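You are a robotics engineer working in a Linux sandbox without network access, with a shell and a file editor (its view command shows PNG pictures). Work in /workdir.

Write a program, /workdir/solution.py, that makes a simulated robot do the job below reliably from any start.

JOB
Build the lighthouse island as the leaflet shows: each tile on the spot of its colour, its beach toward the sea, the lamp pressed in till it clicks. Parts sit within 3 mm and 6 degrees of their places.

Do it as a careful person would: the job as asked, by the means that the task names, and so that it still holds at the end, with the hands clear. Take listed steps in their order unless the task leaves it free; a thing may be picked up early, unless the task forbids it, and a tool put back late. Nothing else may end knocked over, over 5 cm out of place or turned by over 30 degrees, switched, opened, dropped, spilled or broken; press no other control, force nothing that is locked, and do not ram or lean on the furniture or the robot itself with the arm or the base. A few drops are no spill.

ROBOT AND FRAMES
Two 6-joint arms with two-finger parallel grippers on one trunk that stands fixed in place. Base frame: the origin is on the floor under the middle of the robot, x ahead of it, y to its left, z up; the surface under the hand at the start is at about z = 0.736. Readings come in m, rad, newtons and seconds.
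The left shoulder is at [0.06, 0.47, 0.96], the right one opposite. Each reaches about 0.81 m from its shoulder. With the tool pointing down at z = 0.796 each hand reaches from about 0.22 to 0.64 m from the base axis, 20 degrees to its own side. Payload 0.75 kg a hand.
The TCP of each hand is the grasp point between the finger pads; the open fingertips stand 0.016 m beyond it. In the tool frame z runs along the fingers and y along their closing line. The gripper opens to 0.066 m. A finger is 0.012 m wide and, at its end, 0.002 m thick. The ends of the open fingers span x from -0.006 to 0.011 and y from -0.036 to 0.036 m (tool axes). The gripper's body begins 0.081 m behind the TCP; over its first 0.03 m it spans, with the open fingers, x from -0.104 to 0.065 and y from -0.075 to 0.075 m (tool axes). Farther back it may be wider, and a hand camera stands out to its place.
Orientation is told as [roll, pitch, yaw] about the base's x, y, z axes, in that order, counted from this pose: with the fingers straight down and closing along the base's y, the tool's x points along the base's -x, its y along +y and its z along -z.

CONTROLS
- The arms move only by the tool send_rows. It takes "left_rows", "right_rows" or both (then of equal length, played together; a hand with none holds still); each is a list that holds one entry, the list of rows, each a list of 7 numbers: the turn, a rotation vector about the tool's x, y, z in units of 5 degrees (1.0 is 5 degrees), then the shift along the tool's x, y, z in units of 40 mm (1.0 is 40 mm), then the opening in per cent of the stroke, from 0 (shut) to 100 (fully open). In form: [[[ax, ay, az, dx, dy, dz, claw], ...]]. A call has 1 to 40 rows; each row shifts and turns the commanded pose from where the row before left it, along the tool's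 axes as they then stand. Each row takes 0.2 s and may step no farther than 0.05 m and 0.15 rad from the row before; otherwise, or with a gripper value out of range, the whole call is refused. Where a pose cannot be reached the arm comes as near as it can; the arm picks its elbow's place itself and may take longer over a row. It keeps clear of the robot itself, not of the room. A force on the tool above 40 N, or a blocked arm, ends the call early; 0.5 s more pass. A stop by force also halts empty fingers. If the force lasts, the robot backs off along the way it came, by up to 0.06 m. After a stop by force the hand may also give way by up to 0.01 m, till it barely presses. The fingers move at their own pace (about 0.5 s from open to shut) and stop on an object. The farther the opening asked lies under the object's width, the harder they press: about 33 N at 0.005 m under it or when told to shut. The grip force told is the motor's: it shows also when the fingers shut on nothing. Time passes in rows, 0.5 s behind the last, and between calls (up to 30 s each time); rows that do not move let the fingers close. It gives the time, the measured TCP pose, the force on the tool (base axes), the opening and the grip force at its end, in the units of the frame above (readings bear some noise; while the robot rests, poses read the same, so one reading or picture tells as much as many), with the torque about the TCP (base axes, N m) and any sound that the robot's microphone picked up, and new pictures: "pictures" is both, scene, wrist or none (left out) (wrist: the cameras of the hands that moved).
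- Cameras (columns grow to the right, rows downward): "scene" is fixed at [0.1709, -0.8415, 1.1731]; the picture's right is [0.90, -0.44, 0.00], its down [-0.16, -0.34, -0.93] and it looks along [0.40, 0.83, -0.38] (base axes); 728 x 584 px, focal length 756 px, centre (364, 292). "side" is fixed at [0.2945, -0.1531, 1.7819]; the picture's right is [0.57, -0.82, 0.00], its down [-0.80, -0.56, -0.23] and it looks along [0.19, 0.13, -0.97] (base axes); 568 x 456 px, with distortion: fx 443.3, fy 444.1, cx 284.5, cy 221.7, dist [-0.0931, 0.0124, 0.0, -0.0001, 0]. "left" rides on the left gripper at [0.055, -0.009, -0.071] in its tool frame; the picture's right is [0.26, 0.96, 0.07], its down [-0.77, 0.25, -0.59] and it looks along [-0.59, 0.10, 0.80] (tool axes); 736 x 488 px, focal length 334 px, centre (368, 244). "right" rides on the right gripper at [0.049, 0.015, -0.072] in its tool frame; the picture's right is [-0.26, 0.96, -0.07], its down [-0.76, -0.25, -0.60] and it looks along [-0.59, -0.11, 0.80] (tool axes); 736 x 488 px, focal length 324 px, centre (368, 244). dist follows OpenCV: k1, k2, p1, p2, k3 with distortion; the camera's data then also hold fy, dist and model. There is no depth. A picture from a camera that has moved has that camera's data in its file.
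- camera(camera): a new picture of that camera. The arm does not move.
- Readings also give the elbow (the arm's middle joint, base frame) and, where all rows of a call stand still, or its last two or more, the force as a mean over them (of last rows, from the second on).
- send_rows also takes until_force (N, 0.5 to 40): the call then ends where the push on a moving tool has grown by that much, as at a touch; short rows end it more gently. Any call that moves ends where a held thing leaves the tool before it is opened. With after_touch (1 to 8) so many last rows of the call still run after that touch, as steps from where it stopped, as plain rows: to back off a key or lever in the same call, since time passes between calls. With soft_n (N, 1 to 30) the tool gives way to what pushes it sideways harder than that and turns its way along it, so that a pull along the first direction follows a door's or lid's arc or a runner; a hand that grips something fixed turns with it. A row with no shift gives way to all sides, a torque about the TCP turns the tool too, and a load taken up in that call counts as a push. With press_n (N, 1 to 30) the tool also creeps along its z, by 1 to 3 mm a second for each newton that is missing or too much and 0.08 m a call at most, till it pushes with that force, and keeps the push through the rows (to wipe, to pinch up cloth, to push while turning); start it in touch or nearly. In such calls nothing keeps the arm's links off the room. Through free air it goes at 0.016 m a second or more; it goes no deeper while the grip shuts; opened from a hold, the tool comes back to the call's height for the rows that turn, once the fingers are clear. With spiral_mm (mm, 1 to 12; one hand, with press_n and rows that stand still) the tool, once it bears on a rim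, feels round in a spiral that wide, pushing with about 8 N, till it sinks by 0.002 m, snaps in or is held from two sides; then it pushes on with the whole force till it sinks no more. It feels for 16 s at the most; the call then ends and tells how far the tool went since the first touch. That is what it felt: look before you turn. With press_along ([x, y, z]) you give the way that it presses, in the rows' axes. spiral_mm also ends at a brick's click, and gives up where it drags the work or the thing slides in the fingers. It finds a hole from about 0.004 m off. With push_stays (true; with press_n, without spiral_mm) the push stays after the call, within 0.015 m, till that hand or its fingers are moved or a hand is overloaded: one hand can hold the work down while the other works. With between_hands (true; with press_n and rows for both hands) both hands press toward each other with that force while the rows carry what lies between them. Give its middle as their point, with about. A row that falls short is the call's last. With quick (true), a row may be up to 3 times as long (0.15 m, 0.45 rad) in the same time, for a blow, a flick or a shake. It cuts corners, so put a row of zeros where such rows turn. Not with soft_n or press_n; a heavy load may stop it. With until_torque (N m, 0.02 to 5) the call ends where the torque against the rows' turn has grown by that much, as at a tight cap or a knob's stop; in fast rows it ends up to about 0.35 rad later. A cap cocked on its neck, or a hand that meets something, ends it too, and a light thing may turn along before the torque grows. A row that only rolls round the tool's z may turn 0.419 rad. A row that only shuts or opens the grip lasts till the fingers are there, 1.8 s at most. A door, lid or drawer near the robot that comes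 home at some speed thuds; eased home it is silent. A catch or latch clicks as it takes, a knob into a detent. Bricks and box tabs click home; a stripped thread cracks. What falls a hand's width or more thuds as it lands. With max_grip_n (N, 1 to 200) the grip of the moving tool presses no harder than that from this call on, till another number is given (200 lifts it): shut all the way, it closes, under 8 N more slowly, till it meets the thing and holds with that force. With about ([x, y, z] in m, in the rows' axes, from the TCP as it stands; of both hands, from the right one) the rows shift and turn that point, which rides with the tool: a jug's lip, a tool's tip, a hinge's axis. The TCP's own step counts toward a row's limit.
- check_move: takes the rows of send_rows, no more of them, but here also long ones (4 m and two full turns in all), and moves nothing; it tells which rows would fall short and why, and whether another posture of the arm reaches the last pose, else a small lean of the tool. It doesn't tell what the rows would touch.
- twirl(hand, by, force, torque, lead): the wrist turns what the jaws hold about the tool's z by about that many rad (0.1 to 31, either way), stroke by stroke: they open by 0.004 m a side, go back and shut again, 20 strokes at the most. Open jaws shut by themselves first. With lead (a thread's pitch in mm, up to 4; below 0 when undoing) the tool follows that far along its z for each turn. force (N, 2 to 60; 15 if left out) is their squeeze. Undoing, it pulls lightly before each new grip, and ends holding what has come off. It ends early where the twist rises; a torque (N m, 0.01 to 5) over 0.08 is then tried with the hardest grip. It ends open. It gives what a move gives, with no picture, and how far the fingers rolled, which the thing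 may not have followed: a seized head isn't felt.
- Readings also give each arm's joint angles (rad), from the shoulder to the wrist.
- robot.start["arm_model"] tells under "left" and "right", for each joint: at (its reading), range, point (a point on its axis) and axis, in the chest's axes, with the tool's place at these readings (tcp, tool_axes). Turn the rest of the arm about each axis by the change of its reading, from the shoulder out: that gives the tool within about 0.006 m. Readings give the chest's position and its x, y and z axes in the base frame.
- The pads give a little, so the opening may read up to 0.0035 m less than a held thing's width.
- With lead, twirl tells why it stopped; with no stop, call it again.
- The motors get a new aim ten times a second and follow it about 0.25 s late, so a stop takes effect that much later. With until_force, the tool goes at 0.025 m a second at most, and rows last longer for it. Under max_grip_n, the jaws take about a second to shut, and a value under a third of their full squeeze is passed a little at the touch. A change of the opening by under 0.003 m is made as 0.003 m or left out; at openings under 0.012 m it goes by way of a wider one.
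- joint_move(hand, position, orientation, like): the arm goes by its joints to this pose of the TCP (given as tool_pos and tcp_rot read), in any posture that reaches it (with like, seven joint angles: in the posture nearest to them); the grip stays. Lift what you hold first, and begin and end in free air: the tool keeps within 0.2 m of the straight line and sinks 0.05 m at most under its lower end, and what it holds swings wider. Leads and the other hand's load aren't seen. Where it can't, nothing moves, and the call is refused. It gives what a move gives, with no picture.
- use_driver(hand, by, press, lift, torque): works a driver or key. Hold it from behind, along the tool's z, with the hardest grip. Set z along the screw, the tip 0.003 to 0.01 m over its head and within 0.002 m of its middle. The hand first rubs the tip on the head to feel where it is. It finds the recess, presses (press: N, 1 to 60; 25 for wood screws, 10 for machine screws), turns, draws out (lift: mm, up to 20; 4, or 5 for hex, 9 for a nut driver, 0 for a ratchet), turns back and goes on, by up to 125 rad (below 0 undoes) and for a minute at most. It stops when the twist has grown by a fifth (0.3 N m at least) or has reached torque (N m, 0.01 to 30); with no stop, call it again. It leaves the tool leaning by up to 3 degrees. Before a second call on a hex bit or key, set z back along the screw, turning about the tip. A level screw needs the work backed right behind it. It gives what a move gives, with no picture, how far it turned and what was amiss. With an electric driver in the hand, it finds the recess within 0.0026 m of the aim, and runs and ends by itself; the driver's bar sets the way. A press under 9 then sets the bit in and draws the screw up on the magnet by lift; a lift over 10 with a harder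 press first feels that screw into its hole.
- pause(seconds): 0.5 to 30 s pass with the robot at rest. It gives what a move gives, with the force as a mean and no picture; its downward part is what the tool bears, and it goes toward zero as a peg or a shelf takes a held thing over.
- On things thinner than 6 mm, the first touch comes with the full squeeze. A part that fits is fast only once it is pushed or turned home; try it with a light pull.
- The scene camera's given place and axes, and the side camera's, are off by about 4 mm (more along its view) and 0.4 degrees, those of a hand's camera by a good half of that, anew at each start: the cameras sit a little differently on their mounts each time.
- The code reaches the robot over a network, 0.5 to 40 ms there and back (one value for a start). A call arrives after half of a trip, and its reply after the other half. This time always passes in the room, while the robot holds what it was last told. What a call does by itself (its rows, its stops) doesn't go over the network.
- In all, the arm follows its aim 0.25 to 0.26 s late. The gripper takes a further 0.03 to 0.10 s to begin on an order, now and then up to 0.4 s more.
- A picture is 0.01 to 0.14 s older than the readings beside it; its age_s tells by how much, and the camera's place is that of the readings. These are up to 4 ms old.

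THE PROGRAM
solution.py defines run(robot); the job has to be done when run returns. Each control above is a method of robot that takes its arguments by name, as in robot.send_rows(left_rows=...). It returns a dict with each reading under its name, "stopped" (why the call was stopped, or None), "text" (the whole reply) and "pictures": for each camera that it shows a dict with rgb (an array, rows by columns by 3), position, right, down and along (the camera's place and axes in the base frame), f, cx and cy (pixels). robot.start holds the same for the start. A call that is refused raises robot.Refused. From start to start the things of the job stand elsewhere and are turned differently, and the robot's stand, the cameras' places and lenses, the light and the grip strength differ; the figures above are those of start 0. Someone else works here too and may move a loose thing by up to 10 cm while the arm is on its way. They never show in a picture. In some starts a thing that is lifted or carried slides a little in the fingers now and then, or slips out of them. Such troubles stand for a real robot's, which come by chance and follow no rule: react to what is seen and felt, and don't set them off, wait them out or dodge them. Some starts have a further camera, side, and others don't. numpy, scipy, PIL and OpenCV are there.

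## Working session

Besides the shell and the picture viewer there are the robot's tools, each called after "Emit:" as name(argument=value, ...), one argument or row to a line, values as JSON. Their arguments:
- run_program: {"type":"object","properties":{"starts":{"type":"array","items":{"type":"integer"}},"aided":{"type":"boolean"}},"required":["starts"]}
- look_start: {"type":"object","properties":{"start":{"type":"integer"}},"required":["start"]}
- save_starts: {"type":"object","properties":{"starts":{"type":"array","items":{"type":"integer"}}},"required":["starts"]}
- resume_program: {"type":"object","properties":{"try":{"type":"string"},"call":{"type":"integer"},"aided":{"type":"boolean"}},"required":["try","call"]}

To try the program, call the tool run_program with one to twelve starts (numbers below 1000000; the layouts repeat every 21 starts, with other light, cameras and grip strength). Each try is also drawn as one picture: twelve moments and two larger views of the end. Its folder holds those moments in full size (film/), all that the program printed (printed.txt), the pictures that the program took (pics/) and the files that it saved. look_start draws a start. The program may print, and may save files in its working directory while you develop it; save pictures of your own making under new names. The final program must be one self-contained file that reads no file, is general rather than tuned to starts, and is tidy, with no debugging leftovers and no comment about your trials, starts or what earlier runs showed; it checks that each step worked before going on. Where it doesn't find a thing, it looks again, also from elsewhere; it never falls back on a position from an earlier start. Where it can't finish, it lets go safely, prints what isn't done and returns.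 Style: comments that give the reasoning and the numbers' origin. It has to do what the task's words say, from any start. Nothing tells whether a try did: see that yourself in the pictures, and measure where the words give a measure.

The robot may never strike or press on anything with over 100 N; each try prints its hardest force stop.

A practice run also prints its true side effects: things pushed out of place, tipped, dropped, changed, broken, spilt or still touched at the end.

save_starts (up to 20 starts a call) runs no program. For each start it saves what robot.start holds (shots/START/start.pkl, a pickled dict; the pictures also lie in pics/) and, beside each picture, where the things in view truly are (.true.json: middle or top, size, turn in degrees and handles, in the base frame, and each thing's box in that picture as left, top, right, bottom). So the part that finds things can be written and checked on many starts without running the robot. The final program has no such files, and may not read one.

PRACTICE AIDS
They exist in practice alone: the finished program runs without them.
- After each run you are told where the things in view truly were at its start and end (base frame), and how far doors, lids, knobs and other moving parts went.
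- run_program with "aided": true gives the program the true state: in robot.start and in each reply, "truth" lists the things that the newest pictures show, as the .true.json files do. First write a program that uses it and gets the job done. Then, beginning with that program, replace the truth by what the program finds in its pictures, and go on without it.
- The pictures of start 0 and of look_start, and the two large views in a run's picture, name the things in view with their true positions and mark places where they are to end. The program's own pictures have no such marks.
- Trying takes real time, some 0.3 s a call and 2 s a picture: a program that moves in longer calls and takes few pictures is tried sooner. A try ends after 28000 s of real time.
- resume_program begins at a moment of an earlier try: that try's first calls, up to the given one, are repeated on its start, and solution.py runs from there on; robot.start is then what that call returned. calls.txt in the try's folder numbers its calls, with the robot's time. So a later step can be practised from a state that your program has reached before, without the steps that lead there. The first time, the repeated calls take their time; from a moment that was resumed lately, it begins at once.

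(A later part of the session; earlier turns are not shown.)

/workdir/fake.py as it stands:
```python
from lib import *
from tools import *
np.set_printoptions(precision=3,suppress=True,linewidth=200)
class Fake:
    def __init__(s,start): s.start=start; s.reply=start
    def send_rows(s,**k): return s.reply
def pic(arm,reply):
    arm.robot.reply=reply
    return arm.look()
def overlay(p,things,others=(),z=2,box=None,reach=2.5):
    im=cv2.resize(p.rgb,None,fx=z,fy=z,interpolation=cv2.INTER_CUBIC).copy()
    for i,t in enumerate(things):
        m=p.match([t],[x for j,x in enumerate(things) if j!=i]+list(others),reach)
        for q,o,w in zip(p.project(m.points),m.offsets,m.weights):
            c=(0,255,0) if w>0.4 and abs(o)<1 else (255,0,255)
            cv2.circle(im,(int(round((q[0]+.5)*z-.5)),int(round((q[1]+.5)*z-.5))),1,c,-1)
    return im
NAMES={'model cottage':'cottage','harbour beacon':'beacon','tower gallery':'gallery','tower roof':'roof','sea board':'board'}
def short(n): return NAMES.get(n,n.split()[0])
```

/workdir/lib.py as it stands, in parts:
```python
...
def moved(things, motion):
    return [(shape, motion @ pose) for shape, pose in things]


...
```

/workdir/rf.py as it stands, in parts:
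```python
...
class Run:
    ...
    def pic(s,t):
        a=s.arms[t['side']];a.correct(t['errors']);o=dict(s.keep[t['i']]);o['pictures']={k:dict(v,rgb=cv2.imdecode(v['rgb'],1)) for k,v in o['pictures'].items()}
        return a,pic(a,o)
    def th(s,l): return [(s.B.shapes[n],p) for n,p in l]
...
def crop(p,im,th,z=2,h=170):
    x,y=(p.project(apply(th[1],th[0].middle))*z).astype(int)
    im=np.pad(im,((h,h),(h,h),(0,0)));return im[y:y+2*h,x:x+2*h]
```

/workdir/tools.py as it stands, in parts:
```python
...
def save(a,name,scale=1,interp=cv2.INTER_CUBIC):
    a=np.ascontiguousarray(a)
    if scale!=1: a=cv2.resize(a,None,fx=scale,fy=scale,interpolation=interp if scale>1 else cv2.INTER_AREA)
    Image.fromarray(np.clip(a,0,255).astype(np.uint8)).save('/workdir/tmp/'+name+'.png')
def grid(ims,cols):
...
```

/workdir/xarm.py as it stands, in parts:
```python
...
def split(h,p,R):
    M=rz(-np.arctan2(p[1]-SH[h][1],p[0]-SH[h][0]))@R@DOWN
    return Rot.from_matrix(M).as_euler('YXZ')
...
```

```bash
cd /workdir && cat src/30_vision.py
```

```text
# ------------------------------------------------------------------------------ vision

# Brightness, red against green and yellow against blue, all as logarithms: a step between
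# two paints then stays the same under any exposure and colour cast.
OPPONENT = np.array([[1 / 3, 1.3, 0.55], [1 / 3, -1.3, 0.55], [1 / 3, 0, -1.1]], 'f4')


def tone(rgb):
    return np.log(np.asarray(rgb, 'f4') + 25) @ OPPONENT  # the 25 tames the grain in shadows


class Shape:
    """A mesh made ready for casting rays at it and for listing its edges."""

    def __init__(self, mesh, scale=1.0):
        points = np.vstack([face for face, _ in mesh])
        keys = [tuple(p) for p in np.round(points * 100 + 0.123).astype(int)]
        triangles, paints, edges, first = [], [], {}, 0
        for face, paint in mesh:
            n = len(face)
            for i in range(n):
                a, b = first + i, first + (i + 1) % n
                edges.setdefault(frozenset((keys[a], keys[b])), [a, b]).append(len(triangles))
            triangles += [(first, first + i, first + i + 1) for i in range(1, n - 1)]
            paints += [paint] * (n - 2)
            first += n
        paints = np.array(paints)
        self.points = points * MM * scale
        self.triangles = self.points[np.array(triangles)]
        a, b, c = self.triangles.transpose(1, 0, 2)
        area = np.cross(b - a, c - a)
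        self.normals = unit(area / MM ** 2)
        self.levels = (self.normals * a).sum(1)
        self.opaque = paints != 'glass'
        light = SIDE_LIGHT + (1 - SIDE_LIGHT) * self.normals[:, 2:].clip(-0.4, 1)
        self.tones = tone(np.array([PAINT[p] for p in paints]) * light)

        self.edges = self.points[np.array([e[:2] for e in edges.values()])]
        self.sides = np.array([(e[2], e[-1]) for e in edges.values()])
        one, other = self.sides.T
        # The two creases of a bevel under 1.5 mm blur into each other, so they are left out.
        breadth = norm(area, axis=1)[self.sides].min(1) / norm(np.diff(self.edges, axis=1), axis=2)[:, 0]
        bend = (self.normals[one] * self.normals[other]).sum(1)
        self.creases = ((one == other) | (paints[one] != paints[other])
                        | (bend < np.where(breadth > 1.5 * MM * scale, 0.8, 0.3)))
        self.middle = (self.points.min(0) + self.points.max(0)) / 2
        self.size = norm(self.points - self.middle, axis=1).max()
        self.radius = norm(self.points[:, :2], axis=1).max()

    def laid(self, spot, axes):
        """The pose with these axes in which it rests on a spot."""
        return frame(spot - np.r_[axes[:2] @ self.middle, (self.points @ axes[2]).min()], axes)

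    def cast(self, eye, rays):
        """For each ray 1 / (share of it that lies before the first hit), and the face hit."""
        nearness, face = np.zeros(len(rays)), np.zeros(len(rays), int)
        towards = self.middle - eye
        close = np.flatnonzero(towards @ towards - (unit(rays) @ towards) ** 2 < self.size ** 2)
        if len(close):
            front = np.flatnonzero(self.opaque & (self.normals @ eye - self.levels > 1e-6))
            cones = inv((self.triangles[front] - eye).transpose(0, 2, 1)).astype('f4')
            a, b, c = (rays[close].astype('f4') @ cones[:, i].T for i in range(3))
            hits = (a + b + c) * (np.minimum(np.minimum(a, b), c) > -1e-3)
            if len(front):
                nearness[close], face[close] = hits.max(1), front[hits.argmax(1)]
        return nearness, face

    def outline(self, eye, gap):
        """Points on the silhouette and the creases, an angle gap apart, and their tangents."""
        one, other = (self.normals @ eye > self.levels)[self.sides].T
        a, b = self.edges[(one != other) | (self.creases & (one | other))].transpose(1, 0, 2)
        angles = norm(unit(a - eye) - unit(b - eye), axis=1) + 1e-9
        run = np.cumsum(angles)
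        stops = np.arange(gap / 2, run[-1], gap)
        i = np.searchsorted(run, stops)
        return a[i] + (b - a)[i] * ((run[i] - stops) / angles[i])[:, None], unit(b - a)[i]


def cast(scene, eye, rays):
    """Nearness and tone of what the rays hit in a list of (shape, pose); else wood."""
    nearest, tones = np.zeros(len(rays)), np.tile(tone(PAINT['wood']), (len(rays), 1))
    for shape, pose in scene:
        nearness, face = shape.cast((eye - pose[:3, 3]) @ pose[:3, :3], rays @ pose[:3, :3])
        hit = nearness > nearest
        nearest[hit], tones[hit] = nearness[hit], shape.tones[face[hit]]
    return nearest, tones


# Model points, the edge's normal in the picture, how many pixels along that normal the edge
# was found, and how well it resembles the expected one (0 to 1).
Matches = namedtuple('Matches', 'points normals offsets weights')


class Picture:
    """A hand camera's picture.  The arm tells it from where it was taken."""

    def __init__(self, data, joints, opening):
        self.rgb, self.focal = data['rgb'], data['f']
        self.centre = np.array([data['cx'], data['cy']]) - 0.5
        self.joints, self.opening = joints, opening
        self.tones = cv2.GaussianBlur(tone(self.rgb), (0, 0), 0.7)
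        self.free = np.ones(self.rgb.shape[:2], np.uint8)  # 0 where the fingers are
        self.pose = np.eye(4)

    @property
    def eye(self):
        return self.pose[:3, 3]

    def project(self, points):
        local = (points - self.eye) @ self.pose[:3, :3]
        return local[..., :2] / np.maximum(local[..., 2:], MM) * self.focal + self.centre

    def rays(self, pixels):
        return np.c_[(pixels - self.centre) / self.focal, np.ones(len(pixels))] @ self.pose[:3, :3].T

    def index(self, points):
        """Rows and columns at which points show, and whether they do."""
        height, width = self.free.shape
        x, y = np.moveaxis(np.rint(self.project(points)).astype(np.int32), -1, 0)
        rows, columns = y.clip(3, height - 4), x.clip(3, width - 4)
        return rows, columns, (rows == y) & (columns == x) & (self.free[rows, columns] > 0)

    def expect(self, things, others=(), gap=3.0, anywhere=False):
        """The things' visible edge points, with their normals and the steps in tone there."""
        scene, points, tangents = [*things, *others], [], []
        for shape, pose in things:
            local, along = shape.outline((self.eye - pose[:3, 3]) @ pose[:3, :3], gap / self.focal)
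            points.append(apply(pose, local))
            tangents.append(along @ pose[:3, :3].T)
        points, tangents = np.vstack(points), np.vstack(tangents)
        shown = self.index(points)[2] | anywhere
        rays = points[shown] - self.eye
        shown[shown] = cast(scene, self.eye, rays - 0.6 * MM * unit(rays))[0] < 1
        points, tangents = points[shown], tangents[shown]
        pixels = self.project(points)
        normals = unit(self.project(points + 0.1 * MM * tangents) - pixels)[:, ::-1] * [1, -1]
        steps = (cast(scene, self.eye, self.rays(pixels + normals))[1]
                 - cast(scene, self.eye, self.rays(pixels - normals))[1])
        return points, normals, steps

    def match(self, things, others, reach, gap=3.0):
        """Seeks each expected edge within reach pixels, across itself."""
        points, normals, steps = self.expect(things, others, gap)
        if not len(points):
            return Matches(points, normals, np.zeros(0), np.zeros(0))
        stops = np.arange(-reach - 1, reach + 1.01, 0.5)
        line = self.project(points)[:, None] + stops[:, None] * normals[:, None]
        along = (normals[:, ::-1] * [1, -1])[:, None]
        profile = sum(cv2.remap(self.tones, (line + side * along).astype('f4'), None, cv2.INTER_CUBIC,
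                                borderMode=cv2.BORDER_REPLICATE) for side in (-1.2, 0, 1.2)) / 3
        slope, stops = (profile[:, 2:] - profile[:, :-2])[:, 1:-1], stops[2:-2]
        strength = norm(slope, axis=2)
        # The stronger the expected step, the more its direction in colour must agree.
        certainty = np.minimum((steps ** 2).sum(1) / 0.05, 2.5)[:, None]
        likeness = np.exp(certainty * ((unit(slope) * unit(steps)[:, None]).sum(2) - 1))
        # Blur is even in plain RGB, not in its logarithm, so the edge is placed by RGB.
        plain = np.exp(profile @ inv(OPPONENT))
        plain = norm(plain[:, 2:] - plain[:, :-2], axis=2)
        a, b, c = plain[:, :-2], plain[:, 1:-1], plain[:, 2:]
        merit = ((b >= a) & (b > c)) * strength / (strength + 0.25) * likeness
        best = np.arange(len(points)), (merit * np.exp(-(stops / reach) ** 2)).argmax(1)
        found = merit[best] > 0
        offsets = stops[best[1]] + 0.25 * (a - c)[best] / np.minimum((a - 2 * b + c)[best], -1e-6)
        clear = strength[best] ** 3 / (strength[best] ** 3 + 0.045 ** 3)  # grain makes about 0.03
        return Matches(points, normals, offsets * found, likeness[best] * clear * found)

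    @cached_property
    def field(self):
        """Per pixel, how its neighbourhood's edges run (2 values) and which tones they part (6)."""
        gx, gy = cv2.Sobel(self.tones, -1, 1, 0) / 8, cv2.Sobel(self.tones, -1, 0, 1) / 8
        xx, xy, yy = (gx * gx).sum(2), (gx * gy).sum(2), (gy * gy).sum(2)
        level = self.free / (xx + yy + 0.05 ** 2)  # all clear edges count alike
        root = np.sqrt(level)[..., None]
        stack = np.dstack([(xx - yy) * level, 2 * xy * level, gx * root, gy * root])
        return cv2.GaussianBlur(stack.astype('f4'), (0, 0), 1.5)

    def scan(self, edges, shifts):
        """Summed agreement of expected edges for each of their shifts, and the share in view."""
        points, normals, steps = edges
        x, y = normals[:, :1], normals[:, 1:]
        trust = np.minimum((steps ** 2).sum(1) / 0.15, 0.8)[:, None]
        probe = np.c_[(1 - trust) * np.c_[x * x - y * y, 2 * x * y],
                      trust * x * unit(steps), trust * y * unit(steps)].astype('f4')
        sums = []
        for i in range(0, len(shifts), 200):  # in batches, to spare memory
            rows, columns, shown = self.index(points + shifts[i:i + 200, None])
            agreement = np.einsum('spk,pk->sp', self.field[rows, columns], probe) * shown
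            sums.append([agreement.sum(1), shown.sum(1)])
        return np.hstack(sums) / max(len(points), 1)

    def colour_gap(self, thing):
        """How far the tones inside a thing's outline lie from its paints."""
        shape, pose = thing
        points = apply(pose, shape.middle) + flat_grid(shape.size, shape.size / 9) @ self.pose[:3, :3].T
        nearness, tones = cast([thing], self.eye, points - self.eye)
        rows, columns, shown = self.index(points)
        gaps = (self.tones[rows, columns] - tones)[shown & (nearness > 0)]
        # Shadows make brightness the weakest witness.
        return norm(gaps * [0.4, 1, 1], axis=1).mean() if len(gaps) else 1.0


def moved(things, motion):
    return [(shape, motion @ pose) for shape, pose in things]


def slack(side, height, tilt, yaw):
    """How far a pose may be off (mm and degrees), as the weight that holds it back in a fit."""
    return np.diag(np.array([side * MM, side * MM, height * MM, tilt * DEG, tilt * DEG, yaw * DEG]) ** -2.0)


def fit(pictures, things, others, prior, reaches=(6, 4, 2.5, 2), due=0):
    """Moves things as one body onto their edges.

    Returns that motion and the share of their edge points then found within a pixel.  At least
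    due points are counted, so that a pose gains nothing by hiding some.
    """
    pivot = apply(things[0][1], things[0][0].middle)
    state, motion, quality = np.zeros(6), np.eye(4), 0.0
    for reach in reaches:
        slopes, offsets, weights = [], [], []
        for picture in pictures:
            found = picture.match(moved(things, motion), others, reach)
            local = (found.points - picture.eye) @ picture.pose[:3, :3]
            pull = np.c_[found.normals, -(found.normals * local[:, :2]).sum(1) / local[:, 2]]
            pull = (pull * picture.focal / local[:, 2:]) @ picture.pose[:3, :3].T
            slopes.append(np.c_[pull, np.cross(found.points - pivot - state[:3], pull)])
            offsets.append(found.offsets)
            weights.append(found.weights)
        slopes, offsets, weights = np.vstack(slopes), np.hstack(offsets), np.hstack(weights)
        if len(offsets) < 12:
            return motion, 0.0
        change = np.zeros(6)
        for width in (reach, reach / 2, reach / 3, reach / 3):  # stray edges fade out
            trust = 0.5 * weights / (1 + ((offsets - slopes @ change) / width) ** 2) ** 2
            change = np.linalg.solve(slopes.T @ (slopes * trust[:, None]) + prior,
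                                     slopes.T @ (trust * offsets) - prior @ state)
        state += change
        motion = about(pivot, turn(state[3:]), state[:3])
        quality = weights @ (abs(offsets - slopes @ change) < 1) / max(len(weights), due)
    return motion, quality


def track(picture, things, others, prior, shifts, turns=()):
    """Like fit, but first tries out shifts, so that no edge is taken for its neighbour, and
    then turns (rotation vectors) if the fit is still poor."""
    pivot = apply(things[0][1], things[0][0].middle)
    due = 0.9 * len(picture.expect(things, others)[0])
    best, best_quality = fit([picture], things, others, prior, due=due)
    for vector in (np.zeros(3), *turns):
        start = about(pivot, turn(vector))
        edges = picture.expect(moved(things, start), others, gap=5)
        shift = shifts[picture.scan(edges, shifts)[0].argmax()]
        if norm(shift) > 1.5 * MM or vector.any():
            start = frame(shift) @ start
            motion, quality = fit([picture], moved(things, start), others, prior, due=due)
            if quality > best_quality + 0.8 / np.sqrt(due + 1):  # more than a chance lead
                best, best_quality = motion @ start, quality
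        if best_quality > 0.5:
            break
    return best, best_quality


def scan(pictures, shape, poses, shifts, count, apart=0.012):
    """The count best places, some way apart, among all shifts of all given poses."""
    scores = []
    for pose in poses:
        total = np.zeros((2, len(shifts)))
        for picture in pictures:
            distance = (apply(pose, shape.middle) - picture.eye) @ picture.pose[:3, 2]
            if distance > 0.04:
                gap = np.clip(shape.size * picture.focal / distance / 7, 2, 30)  # some 100 points
                total += picture.scan(picture.expect([(shape, pose)], gap=gap, anywhere=True), shifts)
        scores.append(total[0] / (total[1] + 0.3))  # a thing barely in view can't score high
    scores = np.array(scores)
    places = np.array([apply(pose, shape.middle) + shifts for pose in poses])
    best = []
    for _ in range(count):
        i, j = np.unravel_index(scores.argmax(), scores.shape)
        best.append(frame(shifts[j]) @ poses[i])
        scores[norm(places - places[i, j], axis=2) < apart] = -1
    return best


def likeness(pictures, thing, others):
    """Edges and colours in one score: 0.3 to 0.8 for the part itself, less for anything else."""
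    (shape, pose), total, seen = thing, 0.0, 0.0
    for picture in pictures:
        share = picture.index(apply(pose, shape.points))[2].mean()
        if share > 0.3:  # the arm errs differently in each view, so each gets a fit of its own
            motion, quality = fit([picture], [thing], others, slack(1, 1, 0.3, 1), (3, 2))
            total += share * (quality - 0.5 * picture.colour_gap((shape, motion @ pose)))
            seen += share
    return total / (seen + 0.15)
```

```bash
cd /workdir && ls runs | tail -30; for s in 5 3 19; do echo == $s; awk '/BEGIN lamp/{f=1} f' runs/015_start$s/dbg.txt | grep -v like | cut -c1-150 | head -42; done
```

```text
012_start2
012_start3
012_start4
012_start5
012_start6
012_start7
013_start0
013_start1
013_start2
013_start4
013_start5
013_start6
013_start8
013_start9
014_start10
014_start11
014_start12
014_start13
014_start14
014_start15
014_start16
014_start17
014_start18
014_start19
015_start11
015_start18
015_start19
015_start3
015_start5
015_start7
== 5
 477  958 BEGIN lamp
 480  968     see_part lamp q0.55 n70 [-0.8  0.6  0.2  0.  -0.   0.7]
 482  971     see_part lamp q0.69 n93 [-0.1 -0.4  0.2  0.   0.   0. ]
 482  971     poise 0 [ 0.4  0.1 -0.1  0.2  0.1] -> [ 0.4  0.1 -0.1  0.2  0.1]
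 483  973     shut 11.7
 483  973   picked cost 0.08 w12.9 tilt10  [-0.5  0.3 -0.1  0.   0.2  0.3]
 487  979     shut 0.0
 487  979   DROPPED lamp 22 []
 487  979 setback: forced drop
 491  985   SEARCH ['lamp']
 500 1005 BEGIN lamp
 503 1018     see_part lamp q0.48 n68 [ 0.2  0.   0.1 -0.   0.   0.1]
 505 1021     see_part lamp q0.39 n92 [ 0.2 -0.1  0.1  0.   0.  -0. ]
 505 1021     poise 0 [0.4 0.3 0.6 0.3 0.2] -> [0.4 0.3 0.6 0.3 0.2]
 506 1023     shut 11.3
 506 1023   picked cost 0.10 w12.9 tilt10  [-0.5  0.  -0.3  0.   0.4  0. ]
 509 1032     see_held lamp q0.28 n72 [ 0.3 -0.5  0.6  0.4  0.8 -0. ]
 509 1032     see_island board q0.65 n1600 [-0.9 -0.8  0.3 -0.8 -0.2  0.2]
 512 1036     poise 2 [-0.1 -0.8 -0.6 -0.2  0.3] -> [-0.2  0.   1.1 -0.   0. ]
 513 1038     sink 4.1 [-0.8  0.2 -4.1 -0.1  0.5] lead [-3 -6 -4  3  0 -2] F [0.1 0.4 3.5] w11.3
 514 1039     press 6.0 [-0.9  0.1 -6.1 -0.   0.7] lead [-1  6  1  5 -2 -4] F [-1.  -0.1  8. ] w11.3
 517 1044 NOT YET lamp
 517 1044 BEGIN lamp
 519 1047     see_island board q0.67 n1438 [ 0.3  0.1  0.3 -0.9 -0.1 -0. ]
 519 1047     see_part lamp q0.42 n64 [ 0.7  1.1  0.4 -0.  -0.   0. ]
 520 1049     shut 0.0
 522 1052     poise 1 [-1.   0.   4.1 -0.   0.1] -> [-0.1 -0.2  3.4 -0.1  0.1]
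 523 1054     sink 6.4 [-1.1  0.2  3.7 -0.1  0.2] lead [-1  8  0  3  1 -1] F [-2.3 -0.2  7.8] w0.0
 524 1055     press 6.0 [-1.8  0.2  3.7 -0.1  0.3] lead [-1  9  4  5 -1 -3] F [-2.1 -0.1  9.9] w0.0
 525 1056     press 9.0 [-2.1 -0.3  3.7 -0.1  0.4] lead [-2 16  7  6  2 -5] F [-2.2  0.2 13.1] w0.0
 526 1058     press 12.0 [-2.2 -0.2  3.6 -0.1  0.4] lead [-2 22 10  6  3 -5] F [-0.7 -0.  16.9] w0.0
 527 1059     press 15.0 [-1.6  0.1  2.9 -0.1  0.3] lead [-1 30  9  6  7 -4] F [ 2.9  0.1 20.5] w0.0
 528 1060     press 18.0 [-0.3  0.3  2.6 -0.1  0.1] lead [-1 37 14  7 -2 -3] F [-7.3  0.6 21.2] w0.0
 529 1062     press 21.0 [-1.1 -0.1  2.9 -0.2  0.2] lead [-1 46 15  6  5 -2] F [ 0.1 -1.2 28.5] w0.0
 530 1063     press 24.0 [-0.5  0.2  2.4 -0.1  0.1] lead [-1 51 17  6  3 -2] F [-3.7 -0.3 28.7] w0.0
 531 1064     press 27.0 [-0.2  0.5  2.4 -0.1  0.1] lead [-1 60 19  8  4 -3] F [-8.1 -0.5 31.5] w0.0
 532 1066     press 30.0 [-0.6  0.1  2.5 -0.2  0.2] lead [ 0 67 21  5  8  1] F [-3.6  0.  34.5] w0.0
 535 1070 NOT YET lamp
 535 1070 BEGIN lamp
 537 1073     see_island board q0.45 n1396 [-0.2  0.2 -0.7 -0.3 -0.1  0.1]
 537 1073     see_part lamp q0.42 n69 [-0.5  0.8  0.2  0.  -0.   0. ]
 538 1075     shut 0.0
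== 3
 482  998 BEGIN lamp
 485 1006     see_part lamp q0.56 n69 [ 0.5 -0.  -0.1  0.   0.  -1.5]
 487 1009     see_part lamp q0.57 n92 [-0.1  0.  -0.1  0.  -0.  -0. ]
 487 1009     poise 0 [-0.5 -0.  -0.3 -0.2  0.1] -> [-0.5 -0.  -0.3 -0.2  0.1]
 488 1011     shut 11.2
 488 1011   picked cost 0.09 w12.7 tilt15  [ 0.3 -0.4  0.6 -0.1 -0.2 -0.1]
 492 1018     shut 0.0
 492 1018   DROPPED lamp 38 []
 492 1018 setback: forced drop
 496 1023   SEARCH ['lamp']
 505 1049 BEGIN lamp
 508 1065     see_part lamp q0.64 n69 [ 0.2  0.1 -0.2  0.  -0.  -0.7]
 510 1068     see_part lamp q0.66 n91 [ 0.3  0.2 -0.1  0.  -0.  -0.1]
 510 1068     poise 0 [ 0.5 -0.3  0.7 -0.3  0.3] -> [ 0.5 -0.3  0.7 -0.3  0.3]
 511 1070     shut 11.2
 511 1070   picked cost 0.09 w12.7 tilt15  [ 0.  -0.1 -0.4 -0.2  0.1 -0.1]
 514 1078     see_held lamp q0.37 n67 [-0.1 -0.8  0.1 -0.7  0.2 -0. ]
 514 1078     see_island board q0.62 n1055 [-0.  -0.6  1.1 -0.1 -0.1  0.1]
 516 1082     poise 1 [ 0.3 -1.1  2.1  0.3  0.3] -> [-0.2  0.2  1.6  0.3  0.3]
 517 1083     sink 4.6 [ 0.7  0.1 -1.3  0.2  0.5] lead [ -3   3 -15  -2   7   1] F [-10.2   0.2   1.6] w11.2
 518 1085     press 6.0 [ 0.4  0.2 -2.2  0.2  0.5] lead [-1 10 -9  0 12  0] F [ 4.6  0.3 11. ] w11.2
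 521 1089 NOT YET lamp
 521 1089 BEGIN lamp
 523 1092     see_island board q0.65 n998 [ 0.  -0.2  1.  -0.  -0.1  0. ]
 523 1092     see_part lamp q0.31 n69 [ 3.6  2.3  0.  -0.  -0.   0. ]
 524 1094     shut 0.0
 532 1104     poise 7 [ 1.9 -1.2  7.3 -0.2  0.1] -> [-0.2  0.4  5.2  0.1  0.1]
 533 1106     sink 8.2 [-1.9  1.1  4.9  0.1  0.5] lead [ 1 28 -6  7  9 -3] F [-8.8 -0.6 13.2] w0.0
 534 1107     press 6.0 [-2.8  1.6  5.   0.1  0.6] lead [-1 11 -3  3  7  1] F [ 2.5  0.4 11.3] w0.0
 535 1108     press 9.0 [-3.   1.9  4.8  0.2  0.7] lead [-2 19 -2  6 12 -1] F [-2.6 -0.4 12.4] w0.0
 536 1110     press 12.0 [-3.2  1.3  4.7  0.2  0.7] lead [-1 27 -2  3 17  0] F [-2.2 -1.8 14.9] w0.0
 537 1111     press 15.0 [-2.   1.8  4.2  0.2  0.5] lead [-2 34  3  7 10 -1] F [-9.7 -1.3 14.5] w0.0
 538 1112     press 18.0 [-3.5  1.6  4.1  0.3  0.7] lead [-2 41  6  7 18 -3] F [ 6.2 -2.3 24.1] w0.0
 539 1114     press 21.0 [-3.8  2.3  3.7  0.4  0.8] lead [ 1 49  5  4 24 -2] F [ 9.2 -1.  29.3] w0.0
 540 1115     press 24.0 [-3.3  2.4  3.6  0.4  0.7] lead [ 1 57  9  5 23 -3] F [-0.4 -0.4 30.6] w0.0
 541 1116     press 27.0 [-3.1  2.3  3.4  0.4  0.6] lead [ 0 64 13  5 22 -3] F [-2.3 -1.9 31.6] w0.0
 542 1118     press 30.0 [-2.9  2.4  3.3  0.5  0.6] lead [ 0 72 14  6 24 -4] F [ 6.  -0.9 36.5] w0.0
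 545 1122 NOT YET lamp
 545 1122 BEGIN lamp
 547 1125     see_island board q0.67 n1001 [-0.2  0.3  0.9 -0.3  0.3 -0.1]
 547 1125     see_part lamp q0.15 n65 [-0.5 -1.  -0.2  0.  -0.  -0. ]
 547 1125     UNSEEN
== 19
 519 1059 BEGIN lamp
 522 1069     see_part lamp q0.60 n89 [ 0.1  0.4  0.  -0.  -0.   0.7]
 524 1072     see_part lamp q0.57 n120 [-0.1 -0.1 -0.2  0.   0.  -0. ]
 524 1072     poise 0 [ 0.6  0.8 -1.   0.2  0.1] -> [ 0.6  0.8 -1.   0.2  0.1]
 525 1074     shut 12.2
 525 1074   picked cost 0.13 w13.6 tilt20  [-0.6  1.   1.   0.1  0.1 -0.2]
 529 1081     shut 0.0
 529 1081   DROPPED lamp 39 []
 529 1081 setback: forced drop
 533 1087   SEARCH ['lamp']
 542 1107 BEGIN lamp
 545 1120     see_part lamp q0.53 n88 [ 0.1  0.4  0.1 -0.  -0.   1.3]
 547 1124     see_part lamp q0.57 n103 [-0.3 -0.1 -0.4  0.   0.  -0.2]
 548 1125     poise 1 [ 0.2  1.3 -0.   0.1  0.2] -> [-0.1 -1.  -1.5 -0.1  0.2]
 549 1126     shut 12.2
 549 1126   picked cost 0.13 w13.6 tilt20  [ 0.6 -1.   1.4  0.1 -0.  -0.3]
 552 1137     see_held lamp q0.40 n97 [-0.2 -0.1 -0.2 -0.4 -0.  -0. ]
 552 1137     see_island board q0.74 n833 [-0.6 -0.6  2.1  0.1  0.2  0.3]
 558 1145     poise 5 [ 0.2 -1.2  2.3 -0.1  0.3] -> [-0.4  0.3  3.2 -0.2  0.6]
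 559 1146     sink 6.2 [-0.5  0.5 -2.3 -0.3  0. ] lead [ 0 -3 -9 -1  2  3] F [-3.3 -0.   3.4] w11.9
 560 1148     press 6.0 [-0.6  0.9 -3.8 -0.3  0. ] lead [ 2 11 -8 -1 11  1] F [-0.7 -0.4  8.1] w11.9
 563 1152 NOT YET lamp
 563 1152 BEGIN lamp
 565 1155     see_island board q0.74 n748 [-0.  -0.   1.8  0.1  0.3  0. ]
 565 1155     see_part lamp q0.28 n86 [2.6 3.6 0.1 0.  0.  0. ]
 566 1157     shut 0.0
 567 1159     poise 0 [ 0.3 -0.4  6.  -0.1  0.4] -> [ 0.3 -0.4  6.  -0.1  0.4]
 568 1160     sink 9.0 [-0.5 -1.2  4.6 -0.2  0.5] lead [  0  18 -12  -4   9   1] F [-6.4  0.1  8.6] w0.0
 569 1162     press 6.0 [-0.8 -1.3  4.6 -0.2  0.6] lead [ 1 14 -7  0 10  0] F [ 3.  -0.2  9.8] w0.0
 570 1163     press 9.0 [-0.7 -1.9  4.  -0.2  0.5] lead [ 1 20 -5 -2 12 -1] F [-0.5  0.2 11.3] w0.0
 571 1164     press 12.0 [-1.2 -2.4  3.  -0.3  0.2] lead [ 0 21  9 -2  4  0] F [-6.4  0.3 12.5] w0.0
 572 1166     press 15.0 [-1.9 -2.6  2.8 -0.3  0.5] lead [-1 31 10 -3 12 -1] F [ 6.5  0.6 20.2] w0.0
 573 1167     press 18.0 [-2.3 -2.3  2.6 -0.3  0.6] lead [ 0 37 13 -1 15  0] F [ 9.4 -0.2 25.6] w0.0
 574 1168     press 21.0 [-3.  -2.   2.2 -0.3  0.8] lead [ 0 45 13 -2 23  1] F [ 9.9 -0.5 29.4] w0.0
 575 1169     press 24.0 [-3.  -2.2  2.2 -0.3  0.8] lead [ 0 53 17 -2 24  1] F [ 9.6  0.6 32.1] w0.0
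 576 1171     press 27.0 [-2.8 -2.2  2.  -0.3  0.8] lead [ 0 61 18 -3 28  1] F [ 8.   0.  32.3] w0.0
 577 1172     press 30.0 [-2.4 -2.2  1.9 -0.3  0.6] lead [ 0 67 24 -2 24  0] F [ 5.9  1.4 37.3] w0.0
 580 1176 NOT YET lamp
 580 1176 BEGIN lamp
 582 1179     see_island board q0.73 n574 [-0.1 -0.9  2.1  0.4  0.4  0.1]
 582 1179     see_part lamp q0.19 n86 [-0.3  0.8  0.  -0.  -0.   0. ]
 582 1179     UNSEEN
```

```bash
cd /workdir && for d in runs/013_* runs/014_*; do echo == $d; awk '/BEGIN lamp/{f=1} /BEGIN lantern/{f=0} f' $d/dbg.txt | grep -E "sink|press|sway|snap|picked|held" | sed -e 's/lead \[[^]]*\]//' | cut -c10-110 | head -13; done | awk '{printf "%s\n",$0}' | sed -e 's/  */ /g' | head -170
```

```text
== runs/013_start0
 picked cost 0.47 w12.2 tilt5 [-0.7 -0. -1.2 -0.2 0. 0.2]
 see_held lamp q0.43 n55 [ 0.1 -0.1 0.1 -0.1 0.2 0. ]
 sink 5.7 [-0.1 -0.1 -0.5 0. 0.5] F [-5.7 -1.2 3.4] w10.7
 press 6.0 [-0.3 -0.2 -1.8 0. 0.7] F [-9.3 0.8 6.7] w10.7
 press 9.0 [-0.1 0. -3.1 0. 0.7] F [-8.5 0.2 10.5] w10.7
 press 12.0 [-0.8 0. -3.9 0. 0.7] F [-8.3 0.5 12.6] w10.7
 !! {'heard': 'snap'}
 press 15.0 [-1. 0.2 -7.2 0. 0.8] F [-4.9 1. 18. ] w10.7
== runs/013_start1
 picked cost 0.10 w13.0 tilt15 [-0. 0.1 0.2 0.1 0.1 0.3]
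 see_held lamp q0.36 n90 [-0.1 -0.4 0.4 -0.6 0.4 -0. ]
 sink 5.3 [ 0.5 -0.3 -3.3 -0.1 0.9] F [-5.1 0.2 2.8] w11.8
 press 6.0 [-0.4 0.1 -4.5 -0. 0.9] F [-5. -0.5 6.4] w11.8
 press 9.0 [-0.6 -0. -5.5 -0. 0.9] F [ 0.1 -0.5 11.1] w11.8
 !! {'heard': 'snap'}
 press 12.0 [-0.6 -0.3 -8.8 -0.1 1.3] F [ 1.5 0.2 12.8] w11.8
== runs/013_start2
 picked cost 0.20 w14.0 tilt20 [-0.3 0.3 0.5 0. 0.4 0. ]
 see_held lamp q0.43 n79 [ 0.1 -0.2 0.3 0.4 0. -0. ]
 sink 6.5 [-0.7 -0.3 -2. 0. 0.5] F [-1.8 0.2 2. ] w12.6
 press 6.0 [ 0.4 -0. -7.3 0. 1.1] F [2.1 0. 5.8] w12.6
 press 9.0 [-1.6 -0.2 -7.6 0.1 0.6] F [ 2.9 0.4 13.5] w12.6
 !! {'heard': 'snap'}
 press 12.0 [-1.4 -0.1 -8.7 0.1 0.6] F [ 3.8 -0.4 14.2] w12.6
== runs/013_start4
 picked cost 0.10 w13.4 tilt15 [-0.4 0.5 -0.3 0. 0.1 0. ]
 see_held lamp q0.36 n64 [ 0.2 -0.1 0.8 0.2 -0.7 -7. ]
 sink 5.7 [-0.3 -0.4 -3.4 -0.1 1. ] F [-7.5 -0.4 -0.4] w12.0
 press 6.0 [-0.4 -0.3 -6.6 -0.2 1.3] F [-7.8 -0.2 3.8] w12.0
 press 9.0 [-1.4 -0. -6.8 -0.1 1.1] F [-3. -0.5 9. ] w12.0
 !! {'heard': 'snap'}
 press 12.0 [-1.5 0. -7.7 -0.2 1. ] F [ 4.3 -0.1 14.3] w12.0
== runs/013_start5
 picked cost 0.07 w12.9 tilt10 [-1.1 0.6 0.9 -0.2 0.3 0.6]
 see_held lamp q0.27 n75 [ 0.5 -0.6 1. 0.6 0.9 -0. ]
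 sink 4.4 [ 0.3 -0.2 -2. -0. 0.5] F [-0.3 -0.5 2.1] w11.7
 press 6.0 [-0.1 -0.2 -5.9 -0. 0.8] F [1.3 0. 5.1] w11.7
 press 9.0 [-1.6 -0.8 -6.3 -0. 0.3] F [-1. -0.1 12.5] w11.7
 press 12.0 [-1.4 -0.8 -6.3 -0. 0.5] F [-0.9 -0.1 15.1] w11.7
 press 15.0 [-1.2 -0.7 -6.3 -0. 0.5] F [ 2.2 -0.9 19.6] w11.7
 press 18.0 [-1.4 -0.5 -6.3 -0.1 0.4] F [ 3. -0. 21.2] w11.7
 press 21.0 [-1.2 -0.7 -6.4 -0. 0.5] F [ 0.7 -0.2 23.9] w11.7
 press 24.0 [-1.2 -0.7 -6.4 -0. 0.5] F [ 0.4 -0. 25.7] w11.7
 press 27.0 [-1. -0.9 -6.6 -0. 0.5] F [-2.5 -0.1 30.2] w11.7
 press 30.0 [-0.9 -1.4 -6.2 -0. 0.5] F [ 1. -0.3 33.2] w11.3
 press 33.0 [-0. -1.3 -6.2 0.1 0.7] F [-6. -0.2 32.5] w11.3
== runs/013_start6
 picked cost 0.08 w12.7 tilt15 [ 0.1 -0.2 0.7 -0.2 0.1 -0. ]
 see_held lamp q0.32 n70 [-0. -0. -0.1 -0.4 0. 0. ]
 sink 6.3 [ 0.2 -0.1 -2.2 0. 0.3] F [0.6 0.3 3.4] w11.2
 press 6.0 [ 1.1 -0.3 -7.1 0. 0.1] F [-0.3 -0.3 5.1] w11.2
 !! {'heard': 'snap'}
 press 9.0 [-0.9 -0.1 -8.4 0.1 0.4] F [ 4.3 0.3 17. ] w11.2
== runs/013_start8
 picked cost 0.12 w12.5 tilt15 [-0.5 0.3 1.1 -0.1 0.1 0.2]
 see_held lamp q0.46 n56 [-0.5 -1. 0.9 0.1 0. 7. ]
 sink 5.1 [-0.4 0.4 -5.1 0. 0.6] F [-4.8 -0.2 1.5] w11.3
 press 6.0 [-0.4 0.4 -5.5 0.1 0.8] F [-4.1 0.2 8.6] w11.3
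 press 9.0 [-0.5 0.5 -5.8 0.1 0.8] F [-9.5 0.5 10.2] w11.3
 press 12.0 [-1.2 0.7 -5.9 0.1 0.7] F [-8.7 -0.1 13.2] w11.3
 !! {'heard': 'snap'}
 press 15.0 [-1.3 0.7 -7.2 0. 0.7] F [-4.8 -0.2 15.3] w11.3
== runs/013_start9
 picked cost 0.10 w11.9 tilt15 [-0.9 1. -1.4 -0.2 0.3 0.3]
 see_held lamp q0.34 n65 [ 0.7 1. -1.4 -0.3 0.3 -7. ]
 sink 6.6 [ 0.7 -0.7 -1.4 0.2 0.4] F [-4.7 -0.5 3.2] w10.7
 press 6.0 [ 0.4 -0.3 -3.5 0.1 0.6] F [-2.1 -0. 5.5] w10.7
 press 9.0 [ 0.7 -0.2 -4.4 0.1 0.7] F [-4.7 -0.3 9.4] w10.7
 press 12.0 [-0.3 0.5 -5.5 0.2 0.6] F [-1.3 -0.1 13.4] w10.7
 !! {'heard': 'snap'}
 press 15.0 [-0.7 0.2 -9.1 0.2 0.5] F [ 5. 0.1 15.8] w10.7
== runs/014_start10
 picked cost 0.08 w12.8 tilt15 [ 0.1 -0.6 0. -0.4 0.1 -0.4]
 see_held lamp q0.38 n78 [0. 0.1 0.1 0.3 0.1 0. ]
 sink 6.8 [-1.6 -0.3 -1.5 -0.4 0.3] F [-8.3 0.9 2.1] w11.5
 press 6.0 [-1.3 -0.3 -2.8 -0.4 0.4] F [-6.3 -1. 6.8] w11.5
 press 9.0 [-1.8 -0.3 -3.6 -0.4 0.4] F [-6.6 1. 10. ] w11.5
 press 12.0 [-1.9 -0.2 -4.2 -0.4 0.4] F [ 3.2 -0.5 15.6] w11.5
 !! {'heard': 'snap'}
 press 15.0 [-1.5 -0.1 -8.5 -0.3 0.5] F [ 2.7 0.8 14.8] w11.5
== runs/014_start11
== runs/014_start12
 picked cost 0.07 w13.4 tilt15 [-0. -0. -0.4 -0.1 0.1 -0.2]
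 see_held lamp q0.30 n62 [ 0. 0.4 0.2 -0.2 -0.1 0. ]
 sink 6.3 [-0.1 -0.2 -1.1 0. 0.6] F [-4.4 -0.1 1.4] w12.2
 press 6.0 [-0.3 -0.2 -2.5 0. 0.7] F [-5.4 -0.2 4.7] w12.2
 press 9.0 [-0.3 -0. -3.7 0. 0.8] F [-3.5 -0.4 9.3] w12.2
 press 12.0 [-0.5 0.2 -4.5 0. 0.8] F [ 2.5 0.2 13.3] w12.2
 press 15.0 [-0.8 -0.3 -5.4 0.1 0.8] F [ 0.5 0.4 16.6] w12.2
 !! {'heard': 'snap'}
 press 18.0 [-1.1 -0.1 -8.5 0.1 1. ] F [-0.9 0.3 16.9] w12.2
== runs/014_start13
 picked cost 0.07 w13.5 tilt15 [ 0. -0.2 0. -0. 0.2 -0.1]
 see_held lamp q0.39 n102 [-0.2 -0.6 0.2 -1.1 0.4 0. ]
 sink 7.1 [ 0.8 0.7 -0.8 -0.1 0.2] F [0.8 0.1 2.4] w12.2
 press 6.0 [ 1.6 0.2 -2.6 -0.2 0.5] F [-1.3 0.2 5.4] w12.2
 press 9.0 [ 1.4 0.9 -3.3 -0.2 0.3] F [-6.4 0.5 8.7] w12.2
 press 12.0 [ 1.1 0.5 -5.3 -0.2 0.5] F [ 0.9 0.9 13.1] w12.2
 press 15.0 [ 0.1 0.7 -5.5 -0.2 0.4] F [-0.9 0.1 16. ] w12.2
 !! {'heard': 'snap'}
 press 18.0 [ 0.5 0.4 -9.3 -0.1 0.5] F [ 5.3 -0.9 18.4] w12.2
== runs/014_start14
 picked cost 0.07 w13.2 tilt10 [-0. 0.9 -0.4 -0. 0.2 -0.1]
 see_held lamp q0.35 n72 [ 0.5 0.2 0.1 0.7 -0.9 -0. ]
 sink 5.6 [ 0.5 0.2 -2.7 -0.1 0.7] F [-0.5 -0.1 2.3] w11.8
 press 6.0 [ 1. 0. -6.6 -0.1 1.2] F [-0.4 -0. 5. ] w11.8
 press 9.0 [ 0.4 0.3 -7.1 -0.2 1. ] F [-0.4 0.7 11.5] w11.8
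 !! {'heard': 'snap'}
 press 12.0 [-0.1 0.6 -8.1 -0.2 1. ] F [-1.2 -0.5 13.7] w11.8
== runs/014_start15
 picked cost 0.26 w13.4 tilt15 [-0.4 0.1 -0.4 -0.3 -0.1 -0.1]
 see_held lamp q0.40 n89 [ 0.2 -0. -0.2 -0.5 -0. 0. ]
 sink 5.8 [ 0.3 -0.2 -2.1 0.2 0.4] F [2.1 0.7 3.4] w12.0
 press 6.0 [ 0.9 -0.3 -7.2 0.2 1. ] F [-7.3 -0.8 4.1] w12.0
 press 9.0 [-0.8 -0.1 -7.4 0.2 0.6] F [ 5.8 -0.6 14.9] w12.0
 press 12.0 [-1.1 -0.1 -7.6 0.2 0.5] F [-0.3 -0.6 17.7] w12.0
 press 15.0 [-1.1 -0.1 -7.6 0.2 0.5] F [ 6. 0.4 20.8] w12.0
 !! {'heard': 'snap'}
 press 18.0 [-1. 0. -8.6 0.2 0.6] F [ 6.2 -0.6 23.3] w12.0
== runs/014_start16
 picked cost 0.64 w12.7 tilt10 [-1.3 -0.2 -1.2 -0.1 0.3 -0.2]
 see_held lamp q0.27 n68 [ 0.1 0.2 0.1 -0.2 -0.1 0. ]
 sink 7.1 [-1.3 -0.7 -1.6 0.2 0.3] F [-6.4 -0.4 1.7] w11.2
 press 6.0 [-1.2 -0.2 -2.9 0.2 0.2] F [-7.2 -0.4 6.4] w11.2
 press 9.0 [-1.3 -0.2 -4.1 0.2 0.3] F [-7.6 0.5 9.7] w11.2
 press 12.0 [-1.6 -0.2 -5.5 0.2 0.2] F [ 2.1 0.5 14. ] w11.2
 !! {'heard': 'snap'}
 press 15.0 [-1.2 -0.1 -7.9 0.1 0.4] F [-0.4 0.1 15.2] w11.2
== runs/014_start17
 picked cost 0.08 w12.7 tilt15 [-0.4 0.8 0.7 0. 0. -0.1]
 see_held lamp q0.48 n64 [ 0.8 1.1 -3.3 -1.2 0.6 -0. ]
 sink 5.6 [-0.8 0.6 -4.9 -0.1 0.4] F [-7.1 -0.7 0. ] w11.5
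 press 6.0 [-0.6 0.8 -7.8 -0. 0.7] F [-0.8 1.1 6. ] w11.5
 press 9.0 [-0.9 1. -8.2 -0. 0.7] F [-6.2 0. 11.4] w11.5
 !! {'heard': 'snap'}
 press 12.0 [-1.8 1. -9.4 -0.1 0.5] F [-1.8 -0.3 14.4] w11.5
== runs/014_start18
 picked cost 0.15 w13.2 tilt10 [ 0.4 -0.5 -0.3 -0. 0.2 -0.1]
 see_held lamp q0.43 n32 [-0.1 -0.6 -0.7 -5.8 3.8 0.1]
 sink 4.8 [ 0.5 -0.9 -2.9 -0.2 0.8] F [-1.1 -0.1 1.1] w11.6
 press 6.0 [ 0.6 -0.5 -6.6 -0.2 1.3] F [-2.4 -0.6 4.8] w11.6
 press 9.0 [-0.2 -0.6 -7.3 -0.2 1. ] F [-3.8 -0.5 9.8] w11.9
 press 12.0 [-0.4 -0.9 -7.4 -0.2 1. ] F [ 4.5 0.2 16.4] w11.9
 press 15.0 [-0.4 -0.9 -7.5 -0.2 1. ] F [ 3.4 -1.2 17.9] w11.9
 press 18.0 [-0.3 -1.1 -8.1 -0.2 1.1] F [-1.8 -0.4 19.5] w11.9
 press 21.0 [-0.3 -1.1 -8.3 -0.2 1.1] F [ 3. -0.2 21.3] w11.9
 press 24.0 [ 0.7 -0.9 -11.9 -0.2 1.4] F [ 2.4 -0.6 22.3] w11.9
 press 27.0 [ 0.6 -1.1 -13.5 -0.2 1.5] F [ 2.3 -0.2 26.5] w11.9
 press 30.0 [ -0.1 -1.7 -13.8 -0.3 1.2] F [ 3. -0.9 31.6] w11.9
 press 4.0 [ -55.3 200.7 -169.9 0.5 2.2] F [-2.5 0.1 1.2] w11.9
== runs/014_start19
 picked cost 0.13 w13.6 tilt20 [-0.6 0.9 0.1 -0. 0.3 -0.1]
 see_held lamp q0.43 n84 [-0.1 0.3 -0.1 -0.4 0.2 0.1]
 sink 6.6 [-0.7 0.4 -2.1 -0.1 0.5] F [-7. 0.1 2.3] w12.2
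 press 6.0 [-1.5 1. -3.2 -0.1 0.6] F [2. 0.4 8.2] w12.2
 press 9.0 [-1.3 0.7 -4.2 -0.1 0.8] F [-0.5 0.4 11.9] w12.2
 press 12.0 [-1.6 0.5 -5. -0.1 0.8] F [ 3.1 0.4 16.4] w12.2
 press 15.0 [-1.5 0.6 -5.5 -0.1 0.8] F [ 0.7 1. 17.1] w12.2
 !! {'heard': 'snap'}
 press 18.0 [-1.7 0.5 -9.2 -0.1 0.9] F [-2.4 -0.4 18.7] w12.2
```

```bash
cd /workdir && ls -d runs/*start5; for d in runs/*start5; do echo $d $(grep -c snap $d/dbg.txt 2>/dev/null) $(grep -c "BEGIN lamp" $d/dbg.txt 2>/dev/null); done; cat cr.py; cat rf.py; awk '/BEGIN lamp/{f=1} f' runs/015_start5/dbg.txt | grep -v like | cut -c1-150 | sed -n '42,75p'
```

```text
runs/009_start5
runs/012_start5
runs/013_start5
runs/015_start5
runs/009_start5
runs/012_start5 0 0
runs/013_start5 0 1
runs/015_start5 0 8
# crops round a tracked thing, without overlay: cr.py cols zoom half run:name[:i,j]
from rf import *
import sys
cols,z,h=map(int,sys.argv[1:4]);ims=[]
for a in sys.argv[4:]:
    d,n,*k=a.split(':');R=Run(d);L=[t for t in R.tracks if t['things'][0][0]==n]
    for t in ([L[int(i)] for i in k[0].split(',') if int(i)<len(L)] if k else L):
        _,p=R.pic(t);th=moved(R.th(t['things']),t['m'])
        im=crop(p,overlay(p,th,R.th(t['others']),z),th[0],z,h).copy();cv2.putText(im,'%s %d %.2f'%(d,t['i'],t['q']),(3,16),0,.55,(255,255,255),2);ims.append(im)
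save(grid(ims,cols),'a',1)
# offline refits of logged looks
import pickle
from fake import *
class Run:
    def __init__(s,d):
        s.st,s.keep,s.tracks,s.mot=pickle.load(open('runs/'+d.replace('_','_start')+'/ext.pkl','rb'));s.d=d
        s.arms={k:Arm(Fake(s.st),k) for k in('left','right')}
        t=s.tracks[-1];s.B=Bench(np.eye(4),t['mm']/MM,t['spots'])
    def pic(s,t):
        a=s.arms[t['side']];a.correct(t['errors']);o=dict(s.keep[t['i']]);o['pictures']={k:dict(v,rgb=cv2.imdecode(v['rgb'],1)) for k,v in o['pictures'].items()}
        return a,pic(a,o)
    def th(s,l): return [(s.B.shapes[n],p) for n,p in l]
    def true(s,i,name):
        for x in s.mot[i][2]['truth']:
            if short(x['name'])==name:
                return frame(np.array(x['centre'])-s.B.shapes[name].middle*[0,0,1],rz(x['yaw']*DEG)),x['tilt']
        return None,0
def crop(p,im,th,z=2,h=170):
    x,y=(p.project(apply(th[1],th[0].middle))*z).astype(int)
    im=np.pad(im,((h,h),(h,h),(0,0)));return im[y:y+2*h,x:x+2*h]
 538 1075     shut 0.0
 542 1080     poise 3 [-0.5 -0.4  3.7 -0.   0.2] -> [ 0.3 -0.2  3.3 -0.1  0.2]
 543 1082     sink 6.3 [-0.   0.   3.4 -0.   0.2] lead [-3  7  1  8 -3 -5] F [-4.6 -0.6  7.9] w0.0
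 544 1083     press 6.0 [-0.8 -0.   3.5 -0.   0.4] lead [-1 12 -1  6  6 -4] F [-1.6 -0.4 11. ] w0.0
 545 1084     press 9.0 [ 0.2  0.   3.  -0.   0.2] lead [-1 18  3  4  2 -3] F [-2.  -0.6 12.2] w0.0
 546 1086     press 12.0 [ 0.4  0.1  2.7 -0.   0.3] lead [ 0 24  7  4  0 -2] F [-2.5 -0.8 16.2] w0.0
 547 1087     press 15.0 [ 0.4  0.3  2.5 -0.   0.3] lead [-1 32  8  7  2 -4] F [-1.3 -1.6 17.5] w0.0
 548 1088     press 18.0 [0.2 0.3 2.5 0.  0.4] lead [-2 39 11 10  4 -5] F [-0.5 -0.8 23.8] w0.0
 549 1090     press 21.0 [ 0.5 -0.1  2.5  0.1  0.4] lead [-2 45 15 10  3 -7] F [-0.6  0.5 25.7] w0.0
 550 1091     press 24.0 [1.3 0.1 2.1 0.1 0.5] lead [-2 52 16 11  2 -7] F [-7.3 -1.1 28.2] w0.0
 551 1092     press 27.0 [0.7 0.2 2.6 0.1 0.3] lead [-1 60 19  9  5 -6] F [-3.3 -1.5 32.5] w0.0
 552 1094     press 30.0 [ 1.3 -0.1  2.4  0.1  0.4] lead [-1 67 20  7  6 -4] F [-4.2 -1.4 29.2] w0.0
 555 1098 NOT YET lamp
 555 1098 BEGIN lamp
 557 1101     see_island board q0.47 n1433 [ 0.2 -0.1 -0.6 -0.4 -0.2 -0.1]
 557 1101     see_part lamp q0.41 n68 [-0.2  0.1  0.1  0.  -0.   0. ]
 558 1103     shut 0.0
 559 1105     poise 0 [ 0.2 -0.2  3.6 -0.3  0.2] -> [ 0.2 -0.2  3.6 -0.3  0.2]
 560 1106     sink 6.6 [ 0.1 -0.   3.3 -0.3  0.2] lead [-3 10 -1  6 -3 -1] F [-4.4 -0.7  8.5] w0.0
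 561 1108     press 6.0 [ 0.1  0.1  3.3 -0.4  0.3] lead [-1 12 -2  6  3 -2] F [-4.9 -1.6  9.4] w0.0
 562 1109     press 9.0 [ 0.6 -0.1  2.3 -0.3  0.3] lead [-2 16  4  8 -1 -6] F [-7.5  0.8 12. ] w0.0
 563 1111     press 12.0 [ 0.3 -0.2  2.2 -0.3  0.3] lead [-2 24  7  9  0 -6] F [-7.2 -0.7 17.3] w0.0
 564 1112     press 15.0 [ 0.2 -0.1  2.3 -0.3  0.3] lead [-2 31 10 10  1 -6] F [-2.4 -0.9 18.9] w0.0
 565 1113     press 18.0 [ 0.1 -0.6  2.4 -0.3  0.2] lead [-3 39 10  8  6 -5] F [-4.6  0.1 22.8] w0.0
 566 1115     press 21.0 [ 0.2 -0.3  2.5 -0.3  0.2] lead [-2 46 12  7  8 -4] F [ 2.5 -0.9 25.9] w0.0
 567 1116     press 24.0 [ 1.6 -0.1  2.1 -0.3  0.5] lead [-2 51 18  9 -1 -5] F [-11.4  -1.8  23.8] w0.0
 568 1117     press 27.0 [ 1.  -0.   2.2 -0.3  0.3] lead [-1 58 21  8  1 -3] F [-4.3 -1.3 28.2] w0.0
 569 1119     press 30.0 [ 0.6  0.1  2.  -0.3  0.3] lead [-2 65 22 11  7 -5] F [-4.3 -0.6 34.7] w0.0
 572 1123 NOT YET lamp
 572 1123 BEGIN lamp
 574 1126     see_island board q0.45 n1403 [-0.2  0.2 -0.5 -0.4 -0.1  0.1]
 574 1126     see_part lamp q0.42 n67 [-0.4  0.5  0.2  0.  -0.  -0. ]
 575 1128     shut 0.0
 576 1130     poise 0 [-0.   0.4  3.5 -0.3  0.3] -> [-0.   0.4  3.5 -0.3  0.3]
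```

```bash
cd /workdir && export OMP_NUM_THREADS=1; cat > cr2.py <<'E'
# crops round a tracked thing, no overlay: cr2.py cols zoom half run:name[:i,j]
from rf import *
import sys
cols,z,h=map(int,sys.argv[1:4]);ims=[]
for a in sys.argv[4:]:
    d,n,*k=a.split(':');R=Run(d);L=[t for t in R.tracks if t['things'][0][0]==n]
    for t in ([L[int(i)] for i in k[0].split(',') if int(i)<len(L)] if k else L):
        _,p=R.pic(t);th=moved(R.th(t['things']),t['m'])
        im=crop(p,cv2.resize(p.rgb,None,fx=z,fy=z,interpolation=cv2.INTER_CUBIC),th[0],z,h).copy();cv2.putText(im,'%s %d %.2f'%(d,t['i'],t['q']),(3,16),0,.55,(255,255,255),2);ims.append(im)
save(grid(ims,cols),'a',1)
E
python cr2.py 4 3 170 013_5:lamp:0,1,2 015_5:lamp:6 014_14:lamp:0,1,2,3 013_6:lamp:0,1,2,3
```

```text
(no output)
```

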